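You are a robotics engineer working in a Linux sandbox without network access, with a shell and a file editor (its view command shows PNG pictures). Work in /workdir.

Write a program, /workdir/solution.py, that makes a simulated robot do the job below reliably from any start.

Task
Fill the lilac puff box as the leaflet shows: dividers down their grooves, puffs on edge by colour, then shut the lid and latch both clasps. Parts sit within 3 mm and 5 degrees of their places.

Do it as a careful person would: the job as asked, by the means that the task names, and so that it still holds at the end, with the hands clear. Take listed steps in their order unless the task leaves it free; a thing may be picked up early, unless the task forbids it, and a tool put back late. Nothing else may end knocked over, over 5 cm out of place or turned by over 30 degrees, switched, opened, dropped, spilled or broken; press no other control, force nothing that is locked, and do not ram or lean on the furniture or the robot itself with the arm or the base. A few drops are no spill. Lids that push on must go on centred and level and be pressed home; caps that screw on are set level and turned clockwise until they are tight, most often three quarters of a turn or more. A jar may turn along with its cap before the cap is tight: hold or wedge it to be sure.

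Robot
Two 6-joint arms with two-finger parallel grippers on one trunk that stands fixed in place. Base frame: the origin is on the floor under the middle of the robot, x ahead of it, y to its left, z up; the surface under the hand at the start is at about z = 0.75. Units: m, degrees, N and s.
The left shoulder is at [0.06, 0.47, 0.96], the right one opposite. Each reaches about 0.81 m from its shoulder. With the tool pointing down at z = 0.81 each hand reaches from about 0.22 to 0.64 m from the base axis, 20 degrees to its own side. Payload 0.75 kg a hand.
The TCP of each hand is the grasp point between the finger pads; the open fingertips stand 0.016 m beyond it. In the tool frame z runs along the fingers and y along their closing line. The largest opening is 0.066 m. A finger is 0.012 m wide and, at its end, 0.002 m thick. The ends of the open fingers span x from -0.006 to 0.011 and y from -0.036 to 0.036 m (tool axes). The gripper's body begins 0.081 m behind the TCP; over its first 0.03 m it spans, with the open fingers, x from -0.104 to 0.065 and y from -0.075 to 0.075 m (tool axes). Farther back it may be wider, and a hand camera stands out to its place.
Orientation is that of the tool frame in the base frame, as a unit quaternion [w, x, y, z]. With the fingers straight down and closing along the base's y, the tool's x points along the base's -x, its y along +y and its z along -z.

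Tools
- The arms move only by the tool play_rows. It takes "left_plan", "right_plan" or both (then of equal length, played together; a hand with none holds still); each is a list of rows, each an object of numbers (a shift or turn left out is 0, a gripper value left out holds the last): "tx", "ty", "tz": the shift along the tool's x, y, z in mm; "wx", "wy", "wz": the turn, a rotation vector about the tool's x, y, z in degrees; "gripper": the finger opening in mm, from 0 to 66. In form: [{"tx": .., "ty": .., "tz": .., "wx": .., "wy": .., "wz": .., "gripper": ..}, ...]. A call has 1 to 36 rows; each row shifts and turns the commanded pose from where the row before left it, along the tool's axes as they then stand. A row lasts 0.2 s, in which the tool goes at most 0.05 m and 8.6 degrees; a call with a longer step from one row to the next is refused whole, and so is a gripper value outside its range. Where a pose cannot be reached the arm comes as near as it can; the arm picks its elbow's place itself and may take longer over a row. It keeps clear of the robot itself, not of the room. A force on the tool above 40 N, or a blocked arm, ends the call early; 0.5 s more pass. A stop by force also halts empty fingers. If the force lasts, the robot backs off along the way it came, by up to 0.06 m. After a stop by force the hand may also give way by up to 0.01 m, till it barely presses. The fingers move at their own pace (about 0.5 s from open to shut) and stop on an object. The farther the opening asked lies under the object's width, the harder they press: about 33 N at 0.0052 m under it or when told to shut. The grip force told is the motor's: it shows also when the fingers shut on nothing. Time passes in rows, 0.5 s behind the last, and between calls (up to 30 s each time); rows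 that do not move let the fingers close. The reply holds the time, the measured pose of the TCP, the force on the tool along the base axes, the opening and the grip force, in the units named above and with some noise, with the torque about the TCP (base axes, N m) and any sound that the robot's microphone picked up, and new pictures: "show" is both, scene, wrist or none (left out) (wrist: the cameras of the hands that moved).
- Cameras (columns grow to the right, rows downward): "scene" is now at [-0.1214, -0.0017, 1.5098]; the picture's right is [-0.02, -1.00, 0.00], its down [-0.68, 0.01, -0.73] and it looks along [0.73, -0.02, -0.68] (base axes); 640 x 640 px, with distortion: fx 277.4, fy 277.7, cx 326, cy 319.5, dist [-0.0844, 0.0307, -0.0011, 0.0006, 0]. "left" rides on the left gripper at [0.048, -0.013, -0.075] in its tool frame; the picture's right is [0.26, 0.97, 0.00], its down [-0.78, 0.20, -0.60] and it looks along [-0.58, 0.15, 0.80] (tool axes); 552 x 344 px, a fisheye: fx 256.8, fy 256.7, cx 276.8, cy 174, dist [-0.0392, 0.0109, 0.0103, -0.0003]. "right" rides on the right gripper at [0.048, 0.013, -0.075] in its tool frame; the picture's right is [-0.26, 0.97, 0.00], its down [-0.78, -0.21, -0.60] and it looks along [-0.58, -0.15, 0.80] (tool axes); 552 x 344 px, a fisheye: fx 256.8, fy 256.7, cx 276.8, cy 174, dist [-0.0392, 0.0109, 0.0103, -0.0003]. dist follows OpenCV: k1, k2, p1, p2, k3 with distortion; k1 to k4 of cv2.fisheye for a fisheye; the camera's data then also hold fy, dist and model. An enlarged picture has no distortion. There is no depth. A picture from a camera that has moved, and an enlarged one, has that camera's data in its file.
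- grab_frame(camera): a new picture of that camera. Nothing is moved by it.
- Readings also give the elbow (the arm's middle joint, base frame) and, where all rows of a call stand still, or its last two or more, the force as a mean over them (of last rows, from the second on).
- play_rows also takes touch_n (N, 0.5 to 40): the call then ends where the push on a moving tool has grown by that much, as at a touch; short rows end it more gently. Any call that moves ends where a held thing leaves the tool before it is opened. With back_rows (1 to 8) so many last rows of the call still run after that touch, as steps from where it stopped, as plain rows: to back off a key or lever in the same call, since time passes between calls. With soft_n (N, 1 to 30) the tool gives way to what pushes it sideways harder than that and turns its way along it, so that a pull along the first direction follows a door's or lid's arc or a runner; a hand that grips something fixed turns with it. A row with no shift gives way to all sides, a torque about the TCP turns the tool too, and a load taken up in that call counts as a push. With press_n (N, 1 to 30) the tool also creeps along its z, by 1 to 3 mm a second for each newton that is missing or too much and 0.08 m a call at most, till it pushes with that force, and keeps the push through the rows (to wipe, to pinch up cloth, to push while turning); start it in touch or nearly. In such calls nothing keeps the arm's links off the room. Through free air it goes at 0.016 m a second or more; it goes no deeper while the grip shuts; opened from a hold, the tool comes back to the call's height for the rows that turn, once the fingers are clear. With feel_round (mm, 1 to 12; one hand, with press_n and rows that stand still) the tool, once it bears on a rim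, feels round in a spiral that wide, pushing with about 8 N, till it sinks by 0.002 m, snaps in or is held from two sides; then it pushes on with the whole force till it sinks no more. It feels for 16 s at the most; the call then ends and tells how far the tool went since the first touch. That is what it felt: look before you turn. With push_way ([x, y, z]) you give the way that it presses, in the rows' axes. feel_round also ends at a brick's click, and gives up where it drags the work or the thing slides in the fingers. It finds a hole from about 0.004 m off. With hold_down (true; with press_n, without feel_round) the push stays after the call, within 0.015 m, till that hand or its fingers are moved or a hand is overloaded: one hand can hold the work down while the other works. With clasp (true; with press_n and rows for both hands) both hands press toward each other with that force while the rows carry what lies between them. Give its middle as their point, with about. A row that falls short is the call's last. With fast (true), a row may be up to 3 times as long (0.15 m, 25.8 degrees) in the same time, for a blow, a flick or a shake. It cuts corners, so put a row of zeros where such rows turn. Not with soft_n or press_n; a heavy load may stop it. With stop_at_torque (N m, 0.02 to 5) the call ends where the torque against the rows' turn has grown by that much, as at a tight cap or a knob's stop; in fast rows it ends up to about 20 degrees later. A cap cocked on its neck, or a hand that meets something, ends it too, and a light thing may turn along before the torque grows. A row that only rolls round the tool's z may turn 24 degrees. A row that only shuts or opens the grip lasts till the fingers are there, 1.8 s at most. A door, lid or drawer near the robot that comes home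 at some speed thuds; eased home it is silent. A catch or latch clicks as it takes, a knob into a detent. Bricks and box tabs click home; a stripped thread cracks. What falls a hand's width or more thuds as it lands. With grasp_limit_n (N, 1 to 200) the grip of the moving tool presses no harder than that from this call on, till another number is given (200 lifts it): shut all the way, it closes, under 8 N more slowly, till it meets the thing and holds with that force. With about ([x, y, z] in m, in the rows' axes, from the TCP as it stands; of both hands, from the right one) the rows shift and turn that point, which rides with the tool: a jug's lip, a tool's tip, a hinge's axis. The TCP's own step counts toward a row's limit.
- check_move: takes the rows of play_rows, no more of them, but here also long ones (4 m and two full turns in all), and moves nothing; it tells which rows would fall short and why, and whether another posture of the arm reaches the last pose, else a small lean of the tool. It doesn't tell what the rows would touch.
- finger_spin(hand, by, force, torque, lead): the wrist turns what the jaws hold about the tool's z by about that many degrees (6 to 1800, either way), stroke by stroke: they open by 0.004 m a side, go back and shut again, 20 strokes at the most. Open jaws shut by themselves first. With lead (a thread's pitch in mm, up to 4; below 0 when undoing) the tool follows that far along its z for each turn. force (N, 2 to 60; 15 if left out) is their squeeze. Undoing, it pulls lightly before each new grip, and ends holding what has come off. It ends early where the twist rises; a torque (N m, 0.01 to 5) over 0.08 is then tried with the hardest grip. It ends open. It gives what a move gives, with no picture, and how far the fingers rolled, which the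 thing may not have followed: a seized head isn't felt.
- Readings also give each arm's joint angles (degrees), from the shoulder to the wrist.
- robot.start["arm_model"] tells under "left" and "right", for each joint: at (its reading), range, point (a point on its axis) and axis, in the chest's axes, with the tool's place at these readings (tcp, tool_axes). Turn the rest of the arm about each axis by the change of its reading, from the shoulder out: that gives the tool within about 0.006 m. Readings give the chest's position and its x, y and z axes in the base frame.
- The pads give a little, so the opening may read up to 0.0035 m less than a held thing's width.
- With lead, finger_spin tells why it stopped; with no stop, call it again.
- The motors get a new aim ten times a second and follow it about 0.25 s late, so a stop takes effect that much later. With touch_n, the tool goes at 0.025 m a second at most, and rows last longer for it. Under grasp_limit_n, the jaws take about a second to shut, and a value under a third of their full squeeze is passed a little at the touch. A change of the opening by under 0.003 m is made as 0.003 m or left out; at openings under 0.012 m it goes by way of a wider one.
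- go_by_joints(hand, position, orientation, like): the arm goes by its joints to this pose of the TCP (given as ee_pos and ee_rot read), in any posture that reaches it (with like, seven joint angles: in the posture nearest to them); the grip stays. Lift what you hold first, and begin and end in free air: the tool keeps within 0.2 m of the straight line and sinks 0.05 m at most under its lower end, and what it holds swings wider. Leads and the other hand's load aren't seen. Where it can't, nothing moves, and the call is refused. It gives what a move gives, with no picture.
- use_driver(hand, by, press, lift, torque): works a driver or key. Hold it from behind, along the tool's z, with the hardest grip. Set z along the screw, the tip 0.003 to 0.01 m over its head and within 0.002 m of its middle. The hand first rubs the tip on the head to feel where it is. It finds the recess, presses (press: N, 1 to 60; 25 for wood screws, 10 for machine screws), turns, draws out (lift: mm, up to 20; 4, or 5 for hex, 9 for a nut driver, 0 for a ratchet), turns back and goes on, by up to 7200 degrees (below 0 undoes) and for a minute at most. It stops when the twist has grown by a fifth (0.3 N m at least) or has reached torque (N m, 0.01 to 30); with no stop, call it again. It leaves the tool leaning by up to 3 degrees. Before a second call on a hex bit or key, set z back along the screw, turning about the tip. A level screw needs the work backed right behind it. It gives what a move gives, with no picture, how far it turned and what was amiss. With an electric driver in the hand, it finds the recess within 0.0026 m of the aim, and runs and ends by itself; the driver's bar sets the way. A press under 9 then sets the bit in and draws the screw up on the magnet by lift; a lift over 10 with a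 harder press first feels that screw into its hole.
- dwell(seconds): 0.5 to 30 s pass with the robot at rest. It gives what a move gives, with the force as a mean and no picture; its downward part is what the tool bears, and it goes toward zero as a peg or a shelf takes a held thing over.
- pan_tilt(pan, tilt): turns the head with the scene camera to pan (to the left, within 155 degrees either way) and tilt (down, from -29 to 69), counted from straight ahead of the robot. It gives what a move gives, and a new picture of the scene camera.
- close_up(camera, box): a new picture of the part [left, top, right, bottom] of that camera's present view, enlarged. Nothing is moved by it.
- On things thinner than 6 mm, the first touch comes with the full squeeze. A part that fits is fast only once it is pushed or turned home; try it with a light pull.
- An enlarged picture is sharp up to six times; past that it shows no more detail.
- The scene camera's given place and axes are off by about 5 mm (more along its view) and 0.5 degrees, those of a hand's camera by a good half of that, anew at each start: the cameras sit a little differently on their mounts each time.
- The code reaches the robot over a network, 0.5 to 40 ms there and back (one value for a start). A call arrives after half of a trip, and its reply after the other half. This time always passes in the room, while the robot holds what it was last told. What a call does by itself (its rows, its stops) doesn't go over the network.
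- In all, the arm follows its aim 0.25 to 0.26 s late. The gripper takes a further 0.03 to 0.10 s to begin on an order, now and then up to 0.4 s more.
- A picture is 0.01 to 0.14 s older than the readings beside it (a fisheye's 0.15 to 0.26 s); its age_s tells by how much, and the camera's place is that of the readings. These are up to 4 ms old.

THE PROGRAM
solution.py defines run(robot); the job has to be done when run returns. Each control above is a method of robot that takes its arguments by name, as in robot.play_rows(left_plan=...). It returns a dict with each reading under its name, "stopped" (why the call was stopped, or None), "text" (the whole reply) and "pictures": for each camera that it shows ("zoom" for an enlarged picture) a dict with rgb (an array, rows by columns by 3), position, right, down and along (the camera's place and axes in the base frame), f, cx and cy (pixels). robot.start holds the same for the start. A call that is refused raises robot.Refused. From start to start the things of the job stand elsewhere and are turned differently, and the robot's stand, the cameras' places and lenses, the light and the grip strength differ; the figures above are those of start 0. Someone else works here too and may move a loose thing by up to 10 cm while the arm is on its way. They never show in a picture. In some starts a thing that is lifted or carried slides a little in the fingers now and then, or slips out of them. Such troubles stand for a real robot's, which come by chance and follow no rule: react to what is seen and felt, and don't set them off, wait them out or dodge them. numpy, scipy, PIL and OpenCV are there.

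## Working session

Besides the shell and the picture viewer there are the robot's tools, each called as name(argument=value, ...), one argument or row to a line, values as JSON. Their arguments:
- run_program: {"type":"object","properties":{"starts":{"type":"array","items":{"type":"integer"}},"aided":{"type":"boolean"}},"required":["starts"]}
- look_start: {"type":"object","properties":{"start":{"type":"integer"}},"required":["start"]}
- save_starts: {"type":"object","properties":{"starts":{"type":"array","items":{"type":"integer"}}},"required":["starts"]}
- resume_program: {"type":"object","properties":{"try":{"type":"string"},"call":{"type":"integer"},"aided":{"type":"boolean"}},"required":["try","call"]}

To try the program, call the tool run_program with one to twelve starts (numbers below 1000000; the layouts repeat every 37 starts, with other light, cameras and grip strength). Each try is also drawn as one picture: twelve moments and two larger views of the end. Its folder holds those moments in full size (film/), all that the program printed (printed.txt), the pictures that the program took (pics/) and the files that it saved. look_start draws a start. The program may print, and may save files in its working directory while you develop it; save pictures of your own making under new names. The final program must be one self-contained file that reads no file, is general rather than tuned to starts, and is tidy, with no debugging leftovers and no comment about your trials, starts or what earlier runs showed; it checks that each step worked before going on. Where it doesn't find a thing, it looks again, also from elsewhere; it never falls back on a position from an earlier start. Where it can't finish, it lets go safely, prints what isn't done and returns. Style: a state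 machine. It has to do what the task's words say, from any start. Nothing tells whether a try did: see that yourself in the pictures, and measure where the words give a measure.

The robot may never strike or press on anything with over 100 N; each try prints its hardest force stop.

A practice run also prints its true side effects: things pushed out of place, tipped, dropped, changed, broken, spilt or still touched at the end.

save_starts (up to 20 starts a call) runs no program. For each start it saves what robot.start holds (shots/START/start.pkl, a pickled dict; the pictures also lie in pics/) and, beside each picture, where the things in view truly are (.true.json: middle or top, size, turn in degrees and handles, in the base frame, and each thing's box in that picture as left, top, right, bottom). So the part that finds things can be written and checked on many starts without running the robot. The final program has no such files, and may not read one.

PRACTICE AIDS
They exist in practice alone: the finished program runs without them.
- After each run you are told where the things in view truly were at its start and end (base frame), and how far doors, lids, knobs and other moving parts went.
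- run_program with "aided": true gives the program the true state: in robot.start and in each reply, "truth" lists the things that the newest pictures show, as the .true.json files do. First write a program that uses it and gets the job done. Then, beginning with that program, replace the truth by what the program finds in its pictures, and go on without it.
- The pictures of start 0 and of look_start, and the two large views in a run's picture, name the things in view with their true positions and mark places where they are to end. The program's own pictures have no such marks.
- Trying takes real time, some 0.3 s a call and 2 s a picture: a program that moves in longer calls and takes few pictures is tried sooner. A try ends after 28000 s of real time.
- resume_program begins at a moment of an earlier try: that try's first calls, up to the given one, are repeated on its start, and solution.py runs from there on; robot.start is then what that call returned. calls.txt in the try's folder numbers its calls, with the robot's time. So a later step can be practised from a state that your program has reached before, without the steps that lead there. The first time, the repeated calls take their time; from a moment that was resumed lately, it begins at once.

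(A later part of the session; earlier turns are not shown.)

```bash
cd /workdir && sed -n 1,460p src/job.py
```

```text
# ---------------------------------------------------------------- the job

CRUISE = 0.125
TILTS = range(0, 45, 4)
DIVIDER_GRIP = 0.009
PUFF_GRIP = 0.018
TRAY_RIBBON = -95.0
MEETING_TILTS = (78, -25)
LOOSE = np.r_[0.003, 0.003, 0.002, np.radians([2, 0.01, 3]), 0.05]
SEATED = np.r_[0.004, 0.002, 0.0004, np.radians([2, 0.01, 2]), 0.05]
OFFERED = np.r_[0.013, 0.013, 0.009, np.radians([1.5, 0.01, 4])]
OFFERED_ANYHOW = np.r_[0.007, 0.007, 0.007, np.radians([4, 0.01, 4])]
FALLEN = np.r_[0.003, 0.003, 0.003, np.radians([5, 0.01, 5]), 0.03]
ANYHOW = np.r_[0.015, 0.015, 0.005, np.radians([15, 0.01, 15])]
NEARLY = np.r_[0.008, 0.008, 0.004, np.radians([5, 0.01, 5])]
SEEN_NEARER = 0.001
SIGHT_SLOPE = 0.75
PUFF_TOLERANCE = 0.0017
LONE_PUFF = 0.0115
STRADDLE = 0.062


class Stuck(Exception):
    """A step has failed too often to go on."""


def raised(T, height):
    """A frame moved straight up or down to a height over the table."""
    return shift(z=TABLE + height - T[2, 3]) @ T


def pinch(P, tilt):
    """The tool pose that holds a puff at P by the top of its faces."""
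    return hand_at(P @ shift(z=PUFF_GRIP), tilt)


def effort(arm, tilt, *frames, liked=5):
    """How awkward it is for an arm to work at and above frames with its wrist tilted toward the robot."""
    poses = [hand_at(raised(T, height), tilt) for T in frames for height in (0.04, CRUISE)]
    return ((tilt - liked) / 8) ** 2 + 1000 * arm.strain(*poses)


def easiest(arms, *frames):
    """The arm and the tilt that serve some frames best."""
    return min(product(arms, TILTS), key=lambda way: effort(*way, *frames))


def straddle(B, k, arm, lean, x, z):
    """The tool pose with one fingertip at x and z before a clasp of a box at B, and the other over its lid."""
    side = SIDE[arm.name]
    return hand_at(B @ shift(x, CLASPS[k] + 0.003 * side, z) @ turn('y', -18) @ shift(STRADDLE / 2) @ turn('z', -90 * side), lean)


def latching(arms, B, k):
    """The least effort of latching a clasp of a box at B, with its arm and lean."""
    ways = [(lean / 10 + 1000 * arm.strain(straddle(B, k, arm, lean, -0.069, 0.116), straddle(B, k, arm, lean, -0.065, 0.047)),
             arm, lean) for arm in (arms if k == 0 else arms[::-1]) for lean in (10, 20, 30, 40)]
    return min(ways, key=lambda way: way[0])


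def sighted(eye, T, height):
    """A frame slid along the line of sight to a height over the table."""
    return pose(T[:3, :3], eye + (T[:3, 3] - eye) * (TABLE + height - eye[2]) / (T[2, 3] - eye[2]))


def off_flat(ribbon):
    """The turn about its axis by which a puff misses standing on a flat of its rim."""
    return ribbon % FACET - FACET / 2


class Job:
    """The states are methods, each of which returns the next one."""

    def __init__(self, robot):
        self.robot = robot
        self.arms = self.left, self.right = Arm(robot, 'left'), Arm(robot, 'right')
        self.box, self.rack, self.tray = Box(), Rack(), Tray()
        self.arm, self.goal = self.left, None
        self.strays, self.doubts, self.first_scene, self.surveyed = [], set(), None, False
        self.attempts = Counter()

    def run(self):
        state = self.begin
        while state:
            try:
                state = state()
            except Stuck as stuck:
                print('Giving up:', stuck)
                state = self.finish
            except (Trouble, self.robot.Refused) as trouble:
                state = self.note(trouble)

    def note(self, trouble):
        print('Trouble:', trouble)
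        self.attempts['trouble'] += 1
        if isinstance(trouble, Strayed):
            self.strays.insert(0, trouble)
            self.doubt_puffs(trouble.place, 0.09)
        else:
            self.surveyed = False
        return self.regroup if self.attempts['trouble'] <= 25 else self.finish

    def spend(self, step, limit):
        """Counts an attempt at a step."""
        self.attempts[step] += 1
        if self.attempts[step] > limit:
            raise Stuck('%s has failed %d times' % (step, limit))
        return self.attempts[step]

    # ------------------------------------------------------------ getting about and looking

    def other(self, arm):
        return self.left if arm is self.right else self.right

    def park(self, arm, far=False):
        rest = shift(0.25, 0.55 * SIDE[arm.name], 1.02) if far else shift(0.3, 0.4 * SIDE[arm.name], 1.0)
        if arm.tool[1, 3] * SIDE[arm.name] < abs(rest[1, 3]) - 0.03 or arm.tool[2, 3] < 0.95:
            arm.rise(CRUISE)
            arm.travel(rest @ DOWN)

    def use(self, arm):
        """Makes an arm the working one and takes the other out of its way."""
        self.arm = arm
        self.park(self.other(arm))
        return arm

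    def look(self, thing, half=0.95, needed=True):
        """Updates where a thing and the held part are; returns the picture."""
        view = self.arm.picture(half)
        if not self.arm.locate(thing, view) and needed:
            raise Trouble('the %s is not where it was' % thing.name)
        if self.arm.part:
            self.arm.inspect(view)
        return view

    def approach(self, thing, goal):
        """Brings the hand over a thing, to the tool pose goal(), and looks."""
        arm = self.arm
        arm.rise(CRUISE)
        arm.head_for(thing)
        if thing.name in arm.offsets:
            arm.travel(goal())
            with suppress(Trouble):
                return self.look(thing)
        self.overlook(thing)
        arm.travel(goal())
        return self.look(thing)

    def head_picture(self, turn_no):
        """A picture of the table with both arms out of the way, from one of three angles."""
        for arm in self.arms:
            self.park(arm, far=True)
        pan, tilt = [(0, 52), (8, 47), (-8, 56)][turn_no % 3]
        scene = View(self.robot.pan_tilt(pan=pan, tilt=tilt)['pictures']['scene'])
        uv = np.clip(scene.project(corners_of((0.2, 0.75), (-0.55, 0.62), (0.78,))), 0, scene.w - 1)
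        return View(self.robot.close_up(camera='scene', box=[int(k) for k in (*uv.min(0), *uv.max(0))])['pictures']['zoom'])

    def overlook(self, thing):
        """Finds a thing afresh from high above it."""
        arm, above = self.arm, thing.pose @ shift(z=0.22)
        inward = unit((shoulder(arm.name) - above[:3, 3]) * [1, 1, 0])
        poses = [hand_at(pose(p=d * inward) @ above, tilt) for d in np.arange(0, 0.2, 0.01) for tilt in (10, 0)]
        arm.rise(CRUISE)
        arm.travel(min(poses, key=lambda T: arm.strain(T)))
        view = arm.picture(1.0, -0.3)
        if not arm.locate(thing, view, wide=True):
            raise Trouble('the %s does not show from above' % thing.name)
        if thing is self.tray and not thing.colours:
            thing.sort_colours(view, arm.tool @ arm.mount)

    # ------------------------------------------------------------ states: beginning, choosing and ending

    def begin(self):
        for arm in self.arms:
            if not arm.calibrate(arm.lens):
                arm.calibrate(View(self.robot.grab_frame(camera=arm.name)['pictures'][arm.name]))
        return self.survey

    def regroup(self):
        """After a trouble: sees what the hands still hold, and frees an empty one from what it may touch."""
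        for arm in self.arms:
            arm.recover()
            arm.check_hold()
        for arm in self.arms:
            tips = arm.tool @ TIP
            if tips[2, 3] < TABLE + 0.08:
                self.doubt_puffs(tips, 0.03)
            if not arm.part and arm.squeeze > 2:
                arm.grip(0.066 if arm.width > WIDE else arm.width + 0.01)
            if not arm.part and np.linalg.norm((tips - self.other(arm).tool @ TIP)[:3, 3]) < 0.1:
                arm.glide(arm.tool @ shift(z=-0.07))
        return self.choose

    def survey(self):
        """Finds the things on the table with the head camera; after a trouble, from another angle each time."""
        scene, things = self.head_picture(self.attempts['trouble']), [self.tray, self.box, self.rack]
        self.first_scene = self.first_scene or scene
        for n, thing in enumerate(things):
            found = find_on_table(scene, thing, things[:n])
            if found is not None and (thing.pose is None or apart(found, thing.pose) > 0.02):
                thing.pose = thing.home = found
                for arm in self.arms:
                    arm.offsets.pop(thing.name, None)
            if thing.pose is None:
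                raise Trouble('the %s does not show in the head camera' % thing.name)
        self.surveyed = True
        return self.choose

    def choose(self):
        """Picks the next step of the leaflet."""
        box = self.box
        if not self.surveyed:
            return self.survey
        for arm in self.arms:
            if arm.part:
                self.arm = arm
                return self.seat_divider if isinstance(arm.part, Divider) else self.carry_puff
        self.strays.sort(key=lambda stray: stray.laid)
        if self.strays and not self.strays[0].laid:
            return self.find_stray
        if self.doubts:
            return self.check_puffs
        if len(box.dividers) < len(GROOVES):
            return self.fetch_divider
        if not box.puffs and not self.attempts['room']:
            return self.make_room
        if self.misplaced():
            return self.lift_misplaced
        if self.strays:
            return self.find_stray
        if len(box.puffs) < len(PLACES):
            return self.fetch_puff
        if box.lid:
            return self.shut_lid
        return self.latch if len(box.latched) < len(CLASPS) else self.finish

    def finish(self):
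        """Puts back what a hand still holds, takes the hands clear and tells what is left."""
        for arm in self.arms:
            with suppress(Trouble, self.robot.Refused):
                arm.recover()
                if arm.part:
                    self.put_back(self.use(arm))
            with suppress(Trouble, self.robot.Refused):
                arm.recover()
                self.park(arm)
        box = self.box
        seated = [k for k, T in box.puffs.items() if k not in self.doubts and np.linalg.norm(T[:2, 3]) < 0.003]
        left = {'dividers to set in': len(GROOVES) - len(box.dividers), 'puffs to set in place': len(PLACES) - len(seated),
                'lid to shut': int(box.lid > 0), 'clasps to latch': len(CLASPS) - len(box.latched)}
        undone = ', '.join('%d %s' % (count, what) for what, count in left.items() if count)
        print('Not done: ' + undone if undone else 'Done: the box is filled, shut and latched.')

    def put_back(self, arm):
        """Sets the held part down over a free slot of the arm's own stand; returns where."""
        stand = self.rack if arm is self.left else self.tray

        def above(way, height):
            return stand.pose @ shift(*stand.slots[way[0]]) @ shift(z=height) @ turn('y', way[1]) @ inv(arm.held)

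        def cost(way):
            free = min([0.07] + [apart(above(way, 0) @ arm.held, stray.place) for stray in self.strays])
            return arm.strain(above(way, 0.015), above(way, 0.08)) - free + 1e-5 * abs(way[1]) + (way[0] in stand.full)

        way = min(product(range(len(stand.slots)), (0, -FACET, FACET) if isinstance(arm.part, Puff) else (0,)), key=cost)
        self.approach(stand, lambda: above(way, 0.08))
        arm.glide(above(way, 0.015))
        arm.settle(above(way, 0.015), 0.0015, 2)
        arm.release(min(arm.width + 0.016, 0.066))
        return arm.tool @ arm.held

    # ------------------------------------------------------------ states: dividers

    def groove(self, k):
        return self.box.pose @ shift(0, GROOVES[k], SEAT_HEIGHT)

    def divider_grip(self, arm, source, k):
        """The least effort of moving a divider into a groove, with its tilt and how far off the middle it grips."""
        return min((effort(arm, tilt, source @ shift(-back), self.groove(k) @ shift(-back), liked=12) + 250 * back, tilt, back)
                   for tilt in TILTS for back in (0, 0.015))

    def fetch_divider(self):
        """Fills the grooves from the right; one that the left arm can't reach well is served by way of a nearer one."""
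        box, rack = self.box, self.rack
        k = max(set(range(len(GROOVES))) - box.dividers)
        if box.name not in self.left.offsets:
            self.use(self.left)
            self.overlook(box)
        slot = max(rack.full)

        def cost(j):
            onward = 1 + self.divider_grip(self.right, self.groove(j), k)[0] if j < k else 0
            return onward + (j not in box.dividers) * (1 + self.divider_grip(self.left, rack.pose @ shift(*rack.slots[slot]), j)[0])

        j = min(range(k, -1, -1), key=cost)
        if j in box.dividers:
            self.use(self.right)
            self.pull_divider(box, shift(0, GROOVES[j], SEAT_HEIGHT), k)
            box.dividers.discard(j)
        else:
            self.use(self.left)
            self.pull_divider(rack, shift(*rack.slots[slot]), j)
            rack.full.discard(slot)
        return self.seat_divider

    def pull_divider(self, thing, slot, k):
        arm, self.goal = self.arm, k
        tilt, back = self.divider_grip(arm, thing.pose @ slot, k)[1:]

        def above(height):
            return hand_at(thing.pose @ slot @ shift(-back, 0, DIVIDER_GRIP + height), tilt)

        arm.grip(0.016)
        self.approach(thing, lambda: above(0.08))
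        arm.glide(above(0.032), step=0.02)
        self.look(thing)
        arm.settle(above(0.032), 0.002)
        arm.glide(above(0.0))
        arm.settle(above(0.0), 0.0012)
        if not arm.take(Divider(), thing.pose @ slot):
            arm.grip(0.016)
            raise Trouble('the fingers shut on no divider in the %s' % thing.name)

    def seat_divider(self):
        """The near corner dips in first and draws the box along, so that the far one clears the far rim."""
        arm, box, k = self.use(self.arm), self.box, self.goal
        self.spend('setting in divider %d' % k, 8)

        def corner_at(x, z, dip=0):
            corner = box.pose @ shift(x, GROOVES[k], z) @ turn('y', -dip)
            return corner @ shift(Divider.half[0], 0, Divider.half[2]) @ inv(arm.held)

        self.approach(box, lambda: corner_at(-0.042, 0.082, 7))
        arm.glide(corner_at(-0.0425, 0.063, 7))
        self.look(box, 0.7)
        arm.settle(corner_at(-0.0425, 0.063, 7), 0.0009)
        arm.glide(corner_at(-0.0448, 0.056, 7), corner_at(-0.0492, 0.0505, 7), step=0.003)
        arm.settle(corner_at(-0.0494, 0.0505, 7), 0.0018, 2)
        log('    drawn', fmt(inv(corner_at(-0.0494, 0.0505, 7) @ arm.held) @ arm.tool @ arm.held))
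        arm.glide(corner_at(-0.0494, 0.045, 2.5), step=0.003)
        self.look(box, 0.7, needed=False)
        ends = apply(inv(self.groove(k)) @ arm.tool @ arm.held, corners_of((-0.045, 0.045), (0,), (-Divider.half[2],)))
        log('    ends', ends.ravel() * 1000)
        if arm.trust > 0.38 and np.all(np.abs(ends[:, :2]) < (0.0477, 0.0033)) and ends[:, 2].max() < 0.054 - SEAT_HEIGHT:
            arm.glide(corner_at(-0.0465, 0.035), corner_at(-0.0452, 0.008), step=0.008)
            log('    depth', fmt(inv(self.groove(k)) @ arm.tool @ arm.held))
            if (inv(self.groove(k)) @ arm.tool @ arm.held)[2, 3] < 0.014:
                arm.release(0.012)
                return self.check_divider
        arm.rise(CRUISE)
        return self.seat_divider

    def check_divider(self):
        arm, box, k = self.arm, self.box, self.goal
        box.dividers.add(k)
        arm.rise(0.085)
        arm.glide(pose(p=0.06 * SIDE[arm.name] * box.pose[:3, 1]) @ arm.tool, step=0.02)
        offset = box.divider_offset(self.look(box), arm.tool @ arm.mount, k)
        log('    seated', k, offset)
        if offset is None or offset > 0.0034:
            box.dividers.discard(k)
            raise Strayed(Divider(), self.groove(k), 'does not show in its groove')
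        return self.choose

    def make_room(self):
        """Slides the box a little by its middle divider, if its clasps lie too near the robot for a hand to get at."""
        box, k = self.box, len(GROOVES) // 2
        self.attempts['room'] += 1

        def cost(B):
            latches = [latching(self.arms, shift(-0.005) @ B, j)[0] for j in range(len(CLASPS))]
            return max(latches) + 6 * (B is not box.pose) + 50 * np.linalg.norm((B - box.pose)[:3, 3])

        goal = min([box.pose] + [shift(d) @ box.home for d in (0.02, 0.03, 0.04)], key=cost)
        if goal is box.pose:
            return self.choose
        log('ROOM', fmt(inv(box.pose) @ goal), cost(box.pose), cost(goal))
        arm = self.use(easiest(self.arms, self.groove(k), goal)[0])
        self.pull_divider(box, shift(0, GROOVES[k], SEAT_HEIGHT), k)
        arm.glide(shift(z=0.002) @ goal @ inv(box.pose) @ arm.tool, step=0.004)
        moved = arm.tool @ arm.held @ shift(0, -GROOVES[k])
        box.pose = flat_pose(*moved[:2, 3], TABLE, yaw_of(moved))
        arm.release(0.012)
        return self.check_divider

    # ------------------------------------------------------------ states: puffs

    def place(self, k):
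        """Where a puff shows to the hands' cameras when it stands in its place."""
        return self.box.pose @ shift(-SEEN_NEARER, 0.995 * PLACES[k][1] - 0.0002, SEAT_HEIGHT)

    def placer(self, k):
        """The arm that sets a puff in; the right one spares the hand-over."""
        costs = {arm: min(effort(arm, tilt, self.place(k)) for tilt in TILTS) for arm in self.arms}
        return self.right if costs[self.right] < costs[self.left] + 3.6 else self.left

    def free_places(self, colour=None):
        """The free places, of one colour if asked, in the order in which they are filled."""
        free = [k for k in range(len(PLACES)) if k not in self.box.puffs and colour in (None, PLACES[k][0])]
        return sorted(free, key=lambda k: (k // 2, k % 2 != (self.placer(k | 1) is self.left)))

    def known_puffs(self):
        """The colours and poses of the puffs that stand in the tray or in the box, or wait their turn beside them."""
        tray = self.tray
        known = [(tray.colours and tray.colours[j], tray.pose @ shift(*tray.slots[j])) for j in tray.full]
        known += [(stray.part.colour, stray.place) for stray in self.strays[1:] if stray.laid]
        return known + [(PLACES[k][0], self.place(k) @ T) for k, T in self.box.puffs.items()]

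    def doubt_puffs(self, place, reach):
        self.doubts |= {k for k in self.box.puffs if apart(self.place(k), place) < reach}

    def fetch_puff(self):
        """Takes a puff so turned in the fingers that it will come down on a flat of its rim."""
        arm, tray = self.use(self.right), self.tray
        arm.grip(0.028)
        if not tray.colours:
            self.overlook(tray)
        k = self.free_places()[0]
        slot = min(j for j in tray.full if tray.colours[j] == PLACES[k][0])
        puff, placer = Puff(PLACES[k][0]), self.placer(k)
        direct = placer is arm
        lag = -off_flat(TRAY_RIBBON - (0 if direct else MEETING_TILTS[0] - MEETING_TILTS[1] - 3.5))

        def place():
            return tray.pose @ shift(*tray.slots[slot])

        ways = [(later + lag + n * FACET, later) for later in range(0, 45, 2) for n in (-2, -1, 0, 1)]
        tilt, later = min((way for way in ways if -10 < way[0] < 45),
                          key=lambda way: effort(arm, way[0], place()) + 2 * effort(placer, way[1], self.place(k)))
        turned = turn('y', later * direct - tilt)

        def above(P, height):
            return shift(z=height) @ pinch(P @ turned, later * direct)

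        self.approach(tray, lambda: above(place(), 0.07))
        arm.glide(above(place(), 0.025), step=0.02)
        view = self.look(tray)
        seen = arm.spot(puff, [place()], view, SEATED)
        if seen is None:
            tray.full.discard(slot)
            raise Strayed(puff, place(), 'does not show in its slot')
        P = pose(place()[:3, :3], seen[:3, 3])
        arm.glide(above(P, 0.0))
        arm.settle(above(P, 0.0), 0.0015)
        tray.full.discard(slot)
        if not arm.take(puff, P @ turned):
            arm.grip(0.028)
            raise Strayed(puff, place(), 'was missed by the fingers')
        self.goal, puff.placer, puff.tilt = k, placer.name, later
        puff.drift = (0.0001 if direct else 0.0006, -0.0004 * SIDE[placer.name])
        return self.carry_puff

    def carry_puff(self):
        """A puff goes in only where nothing can be in its way."""
        arm, partner = self.arm, self.box.puffs.get(self.goal ^ 1, np.eye(4))
        if arm.by_rim:
            return self.hand_over
        if not all(stray.laid for stray in self.strays):
            return self.lay_aside
```

```bash
cd /workdir && sed -n 460,900p src/job.py
```

```text
            return self.lay_aside
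        if self.doubts:
            return self.check_puffs
        if partner[1, 3] * (-1) ** self.goal > 0.0025 or partner[1, 1] < np.cos(np.radians(7)):
            return self.lay_aside
        return self.seat_puff if arm.part.placer == arm.name else self.hand_over

    def meeting(self, giver, taker, tilt):
        """The tool pose in which a puff is offered, and in that tool's frame the puff as the other hand will hold it."""
        side = SIDE[taker.name]
        if not giver.by_rim:
            place = flat_pose(0.3, 0.06 * side, 0.98, 35 * side)
            offer = pinch(place @ turn('y', -MEETING_TILTS[0]), 0)
            return offer, pose((inv(offer) @ place @ turn('y', tilt - MEETING_TILTS[1]))[:3, :3], giver.held[:3, 3])
        ways = []
        for u in RANDOM.uniform(-1, 1, (12000, 8)):
            held = giver.held @ turn('y', 20 * u[0] + 180 * (u[1] > 0)) @ turn('z', 180 * (u[2] > 0))
            take = hand_at(flat_pose(0.36 + 0.06 * u[3], 0.1 * u[4], 1.0, 90 * u[5]) @ turn('x', 80 * u[6]), 60 * u[7])
            offer = take @ inv(pinch(held, tilt))
            giving, taking = offer[:3, 2], take[:3, 2]
            if giving[1] * side > 0.3 and giving[2] < 0.1 and taking @ (0, side, 1) < -0.7 and giving @ taking < 0.1:
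                strain = giver.strain(offer, offer @ shift(z=-0.05)) + taker.strain(take, take @ shift(z=-0.1))
                rolls = sum(abs(inverse(arm.name, T)[5]) for arm, T in ((giver, offer), (taker, take)))
                ways.append((1000 * strain + rolls + 12 * max(giving @ taking, -0.5) + taking @ offer[:3, 0], offer, held))
        if not ways:
            raise Stuck('the hands find no way to meet')
        return min(ways, key=lambda way: way[0])[1:]

    def hand_over(self):
        """A puff that has slid so far that the hands would get in each other's way is laid aside instead."""
        giver, taker, puff = self.arm, self.other(self.arm), self.arm.part
        side, tilt = SIDE[taker.name], puff.tilt * (puff.placer == taker.name)
        self.spend('handing over', 40)
        giver.rise(CRUISE)
        giver.inspect(giver.picture())
        offer, held = self.meeting(giver, taker, tilt)
        hands = hand_points(np.array([np.eye(4), pinch(held, tilt)]), (giver.width, 0.02))
        if not giver.by_rim and (giver.trust < 0.5 or np.linalg.norm(hands[0][:, None] - hands[1], axis=2).min() < 0.013):
            return self.lay_aside
        taker.rise(CRUISE)
        taker.grip(0.03)
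        taker.travel(shift(0.3, 0.25 * side, 1.04) @ DOWN)
        giver.travel(offer)
        P, spin, opening = giver.tool @ giver.held, inv(giver.held) @ held, 0.066 if giver.by_rim else 0.03
        puff.covering = (giver.held @ form(puff, np.zeros(7)), giver.width) if giver.by_rim else None

        def short(distance):
            return pinch(P @ spin, tilt) @ shift(z=-distance)

        taker.travel(short(0.1), short(0.05))
        for distance, wide in ((0.015, OFFERED_ANYHOW if giver.by_rim else OFFERED), (0.0, None)):
            P = taker.spot(puff, [P], taker.picture(), LOOSE, wide)
            if P is None:
                raise Trouble('the offered puff does not show')
            taker.glide(short(distance))
        taker.settle(short(0.0), 0.0015)
        if not taker.take(puff, P @ spin):
            raise Trouble('the fingers shut on no puff in the hand-over')
        giver.grip(opening)
        if giver.width < opening - 0.008:
            giver.grip(0.0)
            taker.release(0.03)
            raise Trouble('the fingers of one hand lie over those of the other')
        self.arm, giver.part = taker, None
        giver.travel(giver.tool @ shift(z=-0.05), shift(0.3, -0.4 * side, 1.0) @ DOWN)
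        taker.inspect(taker.picture())
        return self.carry_puff

    def seat_puff(self):
        arm, puff = self.use(self.arm), self.arm.part

        def above(height):
            return self.place(self.goal) @ shift(z=height) @ inv(arm.held)

        view = self.approach(self.box, lambda: above(0.075))
        if arm.trust < 1 or (inv(arm.held) @ TIP)[2, 3] < 0.008:
            return self.lay_aside
        ribbon = puff.ribbon(view, inv(arm.mount) @ arm.held)
        log('    ribbon', ribbon)
        if ribbon is not None:
            arm.held = arm.held @ turn('y', off_flat(ribbon))
            if arm.strain(above(0.06)) > 0.009:
                arm.held = arm.held @ turn('y', FACET)
        arm.glide(above(0.06), step=0.02)
        arm.glide(above(0.03))
        return self.drop_puff

    def drop_puff(self):
        """Lets go with the fingertips level with the dividers' tops."""
        arm, k, drift = self.arm, self.goal, self.arm.part.drift

        def goal():
            tips = apply(inv(arm.held) @ TIP, [(-0.005, 0, 0), (0.005, 0, 0)])[:, 2].min()
            drop = np.clip(RIM_HEIGHT - 0.002 - SEAT_HEIGHT - tips, 0.003, 0.013)
            return self.place(k) @ shift(-drift[0], -drift[1], drop) @ inv(arm.held)

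        self.look(self.box, needed=False)
        arm.glide(goal())
        for _ in range(4):
            if arm.short_of(goal()) > 0.008:
                break
            arm.settle(goal(), 0.0008)
            arm.ease(STILL)
            self.look(self.box, needed=False)
            if arm.off_by(goal()) < 0.0011:
                break
        if np.linalg.norm((arm.tool @ arm.held - goal() @ arm.held)[:3, 3]) > 0.005:
            self.doubt_puffs(self.place(k), 0.02)
            return self.lay_aside
        log('AT', arm.name, k, fmt(inv(self.place(k)) @ arm.tool @ arm.held))
        self.box.puffs[k] = np.eye(4)
        self.doubts.add(k)
        arm.release(0.017)
        arm.rise(0.09)
        arm.wait(1.5)
        self.measure_puffs(k, self.look(self.box))
        return self.choose

    def check_puffs(self):
        """Looks at puffs that may have moved; a hand that holds another one keeps it out of the view."""
        k = min(self.doubts)
        arm, tilt = easiest(self.arms, self.place(k))
        beside = shift(y=0.035 * SIDE[arm.name] * bool(self.use(arm).part))
        if not arm.part:
            arm.grip(0.03)
        self.measure_puffs(k, self.approach(self.box, lambda: hand_at(raised(self.place(k) @ beside, CRUISE), tilt)))
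        return self.choose

    def measure_puffs(self, k, view):
        """Notes how the puffs of a compartment stand to their places; one that isn't there has strayed."""
        puffs = self.box.puffs
        for j in {k, k ^ 1} & set(puffs):
            puff, guesses = Puff(PLACES[j][0]), [puffs.pop(j)] + [shift(x) for x in (-0.011, 0.011, -0.02, 0.02)]
            seen = self.arm.spot(puff, [self.place(j) @ guess for guess in guesses], view, SEATED)
            self.doubts.discard(j)
            if seen is None:
                self.strays.append(Strayed(puff, self.place(j) @ guesses[0], 'does not show in its place'))
            else:
                off = inv(self.place(j)) @ seen
                puffs[j] = shift(SIGHT_SLOPE * off[2, 3], 0, -off[2, 3]) @ off
            log('SEEN', self.arm.name, j, seen is not None and fmt(puffs[j]))

    def misplaced(self):
        """The puffs to set again; with each time that one was, it may come nearer to the leaflet's limit."""
        return [k for k, T in self.box.puffs.items() if T[1, 1] < np.cos(np.radians(3.8))
                or np.linalg.norm(T[:2, 3]) > min(PUFF_TOLERANCE + 0.0002 * self.attempts['setting puff %d' % k], 0.0027)]

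    def lift_misplaced(self):
        """Takes a puff again by its faces; it stands on a flat now, and so it will come down as it is held."""
        box, k = self.box, self.misplaced()[0]
        self.spend('setting puff %d' % k, 10)
        arm, tilt = easiest([self.placer(k)], self.place(k))
        puff, P, side = Puff(PLACES[k][0]), box.puffs[k], (-1) ** k
        top = P[1, 3] + PUFF_GRIP * P[1, 2]
        log('CORRECT', k, fmt(P))

        def above(height, room):
            """The grip, kept off the divider by some room."""
            return self.place(k) @ pinch(shift(P[0, 3], side * min(side * top, -room), height), tilt)

        self.use(arm).grip(0.0175)
        if (arm.tool @ TIP)[2, 3] > TABLE + 0.1 or apart(arm.tool @ TIP, self.place(k)) > 0.03:
            self.approach(box, lambda: above(0.07, 0))
        arm.glide(above(0.014, 0.0003))
        self.look(box, needed=False)
        arm.settle(above(0.014, 0.0003), 0.0008)
        self.doubt_puffs(self.place(k), 0.02)
        arm.glide(above(0.009, 0.0003), above(0.001, 0.0015), step=0.003)
        arm.settle(above(0.001, 0.0015), 0.0015, 2)
        log('    down', fmt(inv(self.place(k)) @ arm.tool @ TIP @ DOWN))
        del box.puffs[k]
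        self.doubts.discard(k)
        blocked = (inv(self.place(k)) @ arm.tool @ TIP)[2, 3] > PUFF_GRIP + 0.004
        if blocked or not arm.take(puff, self.place(k) @ shift(P[0, 3]), LONE_PUFF):
            self.attempts['no room for puff %d' % k] += 1
            arm.grip(0.0175)
            raise Strayed(puff, self.place(k) @ P, 'leaves the fingers no room')
        self.goal, puff.placer, puff.tilt, puff.drift = k, arm.name, tilt, (0, 0)
        arm.glide(shift(z=0.012) @ arm.tool)
        return self.drop_puff

    # ------------------------------------------------------------ states: parts that have strayed

    def lay_aside(self):
        """Puts a puff down, to be taken afresh when its turn comes."""
        puff = self.arm.part
        self.strays.append(Strayed(Puff(puff.colour), self.put_back(self.use(self.arm)), 'was laid aside', laid=True))
        return self.choose

    def view_of(self, place, half):
        """A picture of a place, by which the arm also takes its bearings from the nearest thing."""
        thing = min((self.box, self.rack, self.tray), key=lambda thing: apart(thing.pose, place))
        view = self.arm.picture_of(place, half)
        if thing.name in self.arm.offsets:
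            self.arm.locate(thing, view)
        return view

    def peer(self, place, height):
        """Takes the hand's camera as nearly straight above a place as the arm allows."""
        arm = self.arm
        inward = unit((shoulder(arm.name) - place[:3, 3]) * [1, 1, 0])
        ways = []
        for yaw, tilt, short in product(range(-180, 180, 20), (-20, -5, 10), np.arange(0, 0.2, 0.015)):
            R = hand_at(turn('z', yaw), tilt)[:3, :3]
            T = pose(R, raised(place, height)[:3, 3] + short * inward - R @ arm.mount[:3, 3])
            ways.append((1000 * arm.strain(T) + 100 * short + inverse(arm.name, T)[5] ** 2, T))
        arm.travel(min(ways, key=lambda way: way[0])[1])

    def patches(self, part, view, camera, place):
        """Where a part's colour shows in a picture, nearest to a place first; known puffs don't count."""
        for colour, P in self.known_puffs():
            if colour == part.colour:
                part.blank(view, inv(camera) @ P)
        return sorted(part.patches(view, camera), key=lambda T: apart(T, place))

    def sight(self, stray, half, wide):
        """Updates the place of a stray from a picture, sought anywhere in it or only nearby; tells whether it showed."""
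        arm, part = self.arm, stray.part
        view, camera = self.view_of(stray.place, half), arm.tool @ arm.mount
        guesses = [sighted(camera[:3, 3], patch @ stance, floor + part.height(stance))
                   for patch in self.patches(part, view, camera, stray.place)[:3]
                   for stance in part.stances for floor in (0.003, 0.02, 0.05)]
        seen = arm.spot(part, guesses if wide is ANYHOW else [stray.place], view, FALLEN, wide)
        if seen is not None:
            resting = self.box.floor(seen[:3, 3]) + part.height(seen)
            stray.place = seen if seen[2, 3] - TABLE > resting + 0.006 else sighted(camera[:3, 3], seen, resting)
        log('    stray', seen is not None and fmt(inv(self.box.pose) @ stray.place), seen is not None and self.box.pose[:3, :3].T @ seen[:3, 1])
        return seen is not None

    def find_stray(self):
        """Looks down on where a part was last known, from high up and then from nearer."""
        stray = self.strays[0]
        part = stray.part = Puff(stray.part.colour)
        self.spend('fetching back a ' + part.name, 14)
        for height, half in ((0.29, 0.9), (0.23, 0.6)):
            arm = self.use(min(self.arms, key=lambda arm: apart(pose(p=shoulder(arm.name)), stray.place)))
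            arm.rise(CRUISE)
            arm.grip(0.066)
            self.peer(stray.place, height)
            if not self.sight(stray, half, ANYHOW):
                return self.scan_table
        k = min(self.free_places(part.colour), key=lambda k: apart(self.place(k), stray.place))
        off = inv(self.place(k)) @ stray.place
        near = np.all(np.abs(off[:3, 3] - (0, -0.003 * (-1) ** k, 0)) < (0.022, 0.006, 0.006))
        if near and abs(off[1, 1]) > 0.98 and not self.attempts['no room for puff %d' % k]:
            self.box.puffs[k] = shift(*off[:2, 3])
            self.doubts.add(k)
            self.strays.pop(0)
            return self.choose
        return self.pick_stray

    def scan_table(self):
        """Seeks a stray's colour with the head camera, first where there was none at the start."""
        stray, before = self.strays[0], self.first_scene
        view = self.head_picture(self.spend('seeking a ' + stray.part.name, 7) - 1)
        stray.laid = False
        stray.searched.append(stray.place)
        spent = stray.searched + [P for colour, P in self.known_puffs() if colour == stray.part.colour]
        fresh = [T for T in self.patches(stray.part, view, view.T, stray.searched[0]) if all(apart(T, P) > 0.025 for P in spent)]
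        fresh.sort(key=lambda T: apart(T, self.tray.pose) > 0.13 and bool(sample(stray.part.colouring(before), before.project([[T[:3, 3]]])) > 0.5))
        log('    scan', [fmt(T) for T in fresh])
        stray.place = fresh[0] if fresh else shift(*RANDOM.normal(size=2) * 0.05) @ stray.searched[0]
        self.strays.append(self.strays.pop(0))
        return self.choose

    def room(self, points, place):
        """How far points near a place are from the table and from all that is on it; foam gives a little."""
        gaps = [points[..., 2] - TABLE] + [thing.gap(apply(inv(thing.pose), points), (inv(thing.pose) @ place)[:3, 3])
                                           for thing in (self.box, self.rack, self.tray) if apart(thing.pose, place) < 0.3]
        gaps += [Puff.gap(apply(inv(P), points)) + 0.0015 for _, P in self.known_puffs() if apart(P, place) < 0.09]
        return np.min(gaps, 0)

    def best_grip(self, arm, part, place, like=None):
        """The opening and the tool's poses that take a part with the most room round the fingers, if possible like another pose."""
        def lack(gaps):
            return np.maximum(2.5 - 1000 * gaps.min(1), 0) ** 2

        def ranked(kind, u):
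            u = u[:, kind(place, u)[2][:, 2, 2] < -0.65]
            openings, entries, goals, poor = kind(place, u)
            coming, there = hand_points(entries, openings), hand_points(goals, openings)
            cost = poor[:, 0] + 8 * (1 + goals[:, 2, 2]) + 0.7 * lack(part.gap(apply(inv(place), coming)))
            cost += lack(np.minimum(self.room(coming, place), self.room(there, place)))
            if like is not None:
                cost += 3 * (3 - np.sum(goals[:, :3, :3] * like[:3, :3], (1, 2)))
            ways = [(cost[n] + 1000 * arm.strain(goals[n], goals[n] @ shift(z=-0.09)) + 0.4 * inverse(arm.name, goals[n])[5] ** 2,
                     u[:, n], openings[n, 0], entries[n], goals[n]) for n in np.argsort(cost)[:400]]
            return sorted(ways, key=lambda way: way[0])[:15]

        best = []
        for kind in (part.by_faces, part.by_rim):
            ways = ranked(kind, RANDOM.uniform(-1, 1, (7, 3000, 1)))
            for spread in (0.25, 0.1) * bool(ways):
                u = np.repeat(np.stack([way[1] for way in ways], 1), 40, 1)
                ways = ranked(kind, np.clip(u + spread * RANDOM.normal(size=u.shape) * RANDOM.random((1, u.shape[1], 1)), -1, 1))
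            best += ways[:1]
        best = min(best, key=lambda way: way[0])
        log('    grip %.1f %.1f' % (best[0], 1000 * best[2]), fmt(inv(self.box.pose) @ best[4] @ TIP @ DOWN), 'entry', 1000 * (inv(best[4]) @ best[3])[:3, 3])
        return best[2:]

    def pick_stray(self):
        """Plans a grip, looks again from just before it, and plans anew if that shows the part otherwise."""
        stray, arm, goal = self.strays[0], self.arm, None
        puff, k = stray.part, self.free_places(stray.part.colour)[0]
        for _ in range(3):
            planned = stray.place
            opening, entry, goal = self.best_grip(arm, puff, planned, goal)
            high = entry @ shift(z=-0.08)
            arm.rise(CRUISE)
            arm.grip(opening)
            arm.travel(raised(high, max(CRUISE + 0.016, high[2, 3] - TABLE)))
            arm.glide(high, entry @ shift(z=-0.03), step=0.02)
            self.sight(stray, 0.8, NEARLY)
            if np.linalg.norm((stray.place - planned)[:3, 3]) < 0.003 and abs(stray.place[:3, 1] @ planned[:3, 1]) > 0.99:
                break
        entry, goal = (pose(p=(stray.place - planned)[:3, 3]) @ T for T in (entry, goal))
        arm.settle(entry @ shift(z=-0.03), 0.0015, 2)
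        self.doubt_puffs(stray.place, 0.05)
        arm.glide(entry, goal, step=0.006)
        arm.settle(goal, 0.001, 2)
        log('    reached', fmt(inv(goal) @ arm.tool))
        self.goal, puff.placer, puff.drift = k, self.placer(k).name, (0.0003, 0)
        puff.tilt = easiest([self.placer(k)], self.place(k))[1]
        upright = pose((arm.tool @ DOWN @ turn('y', puff.tilt))[:3, :3], stray.place[:3, 3])
        taken = arm.take_by_rim(puff, stray.place) if opening > WIDE else arm.take(puff, upright, LONE_PUFF)
        log('    width', arm.width)
        stray.laid = False
        if taken:
            self.strays.pop(0)
        else:
            arm.grip(opening)
        arm.glide(arm.tool @ shift(z=-0.06))
        if taken and arm.by_rim:
            arm.rise(CRUISE)
            seen = arm.spot(puff, [arm.tool @ arm.held @ turn('x', a) for a in (0, -20, 20, -40, 40)], arm.picture(), FALLEN)
            arm.held = arm.held if seen is None else inv(arm.tool) @ seen
        return self.choose

    # ------------------------------------------------------------ states: lid and clasps

    def lid_sweep(self, arm, tilt, first, last):
        """Tool poses that go down beside the open lid's end, under it, and with it over its top."""
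        side = SIDE[arm.name]
        angles = np.array([165, 150, 130, 110, 90, 75, 60, 45, 30])
        clear = np.interp(angles, (30, 60, 130), (0.01, 0.014, 0.018))
        points = [(0.12, 0.165, 0.12), (0.12, 0.16, 0.06), (0.12, 0.155, 0.03), (0.12, 0.117, 0.03)]
        points += [apply(lid_pose(a), (-0.017, 0.117, 0.0692 + c)) for a, c in zip(angles, clear)]
        headings = np.interp([180] * 4 + list(angles), (60, 150), (last, first))
        return [hand_at(self.box.pose @ flat_pose(x, side * y, z, side * h), tilt) for (x, y, z), h in zip(points, headings)]

    def shut_lid(self):
        """Lifts the lid by its end with the shut fingers and carries it over its top."""
        box = self.box
        self.spend('shutting the lid', 4)

        def cost(way):
            arm, tilt, first, last = way
            unusual = (58 - tilt) / 2 + ((first + 62) / 12) ** 2 + ((last + 80) / 15) ** 2 + 3 * (arm is self.right)
            return unusual + 1000 * arm.strain(*self.lid_sweep(*way))

        way = min(product(self.arms, (58, 52), range(-94, -37, 8), (-70, -80, -92, -102)), key=cost)
        log('LID', way[0].name, way[1:], cost(way))
        arm, end = self.use(way[0]), shift(0.03, 0.09 * SIDE[way[0].name], CRUISE)
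        arm.grip(0.0, grasp_limit_n=200)
        self.approach(box, lambda: hand_at(box.pose @ end, easiest([arm], box.pose @ end)[1]))
        arm.travel(*self.lid_sweep(*way)[:2])
        self.look(box, needed=False)
        for T in self.lid_sweep(*way)[2:]:
            arm.glide(T)
        box.lid = 0
        arm.rise(0.16)
        return self.latch

    def latch(self):
        """The near fingertip swings the clasp in and stays above its lip, where a squeeze can't jam."""
        box = self.box
        k = min(set(range(len(CLASPS))) - box.latched)
        attempt = self.spend('latching clasp %d' % k, 5)
        arm, lean = latching(self.arms, box.pose, k)[1:]
        log('LATCH', k, arm.name, lean, latching(self.arms, box.pose, k)[0])

        def at(x, z):
            return straddle(box.pose, k, arm, lean, x, z)

        def front():
            arm.travel(at(-0.069, 0.116))
            view = arm.picture()
            if not arm.locate(box, view, wide=True):
                raise Trouble('the shut box does not show')
            return box.clasp_front(view, arm.tool @ arm.mount, CLASPS[k])

        self.use(arm).rise(0.13)
        arm.head_for(box)
        arm.grip(STRADDLE, grasp_limit_n=200)
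        out = front()
        log('    front', out)
        if out is None:
            box.lid = 180.0
            raise Trouble('no clasp shows at the front of the box')
        arm.glide(at(-0.067, 0.076), step=0.02)
        self.look(box, needed=False)
        arm.settle(at(-0.067, 0.076), 0.0015, 2)
        arm.glide(at(-0.066, 0.064), at(-0.061, 0.054), step=0.003)
        clicked = self.squeeze_clasp(arm, min(21 + 3 * attempt, 30))
        arm.grip(0.066, grasp_limit_n=200)
        arm.rise(0.095)
        out = front()
        log('    front', out)
        if out is not None and out < (0.065 if clicked else 0.064):
            box.latched.add(k)
        return self.choose

    def squeeze_clasp(self, arm, press):
        """Holds the lid down with the far finger and squeezes until the clasp clicks; tells whether it did."""
        way = unit(unit((shoulder(arm.name) - arm.tool[:3, 3]) * [1, 1, 0]) * 0.25 + self.box.pose[:3, 0] * 0.1 - [0, 0, 1])
        tips = apply(arm.tool @ TIP, [(0, s * STRADDLE / 2, 0) for s in (-1, 1)])
        pivot = pose(self.box.pose[:3, :3], tips[tips[:, 2].argmax()])
        roll = row_of(inv(arm.tool) @ pivot @ turn('y', -1.1) @ inv(pivot) @ arm.tool)
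        opening, arm.clicks = STRADDLE, 0
        with suppress(Trouble):
            arm.send([STILL] * 10, press_n=press, push_way=list(way @ arm.tool[:3, :3]))
            while not arm.clicks and opening > max(arm.width - 0.011, 0.044):
                opening -= 0.003
                arm.send([dict(roll, gripper=1000 * opening), STILL])
        with suppress(Trouble):
            for limit in (8, 2):
                arm.send([STILL] * 3, grasp_limit_n=limit)
            height = arm.tool[2, 3]
            for _ in range(5):
                arm.send([row_of(pose(p=-0.003 * way @ arm.tool[:3, :3]))] * 4)
                if arm.tool[2, 3] > height + 0.003:
                    break
        arm.lose_track()
        return arm.clicks > 0


def run(robot):
    Job(robot).run()
```

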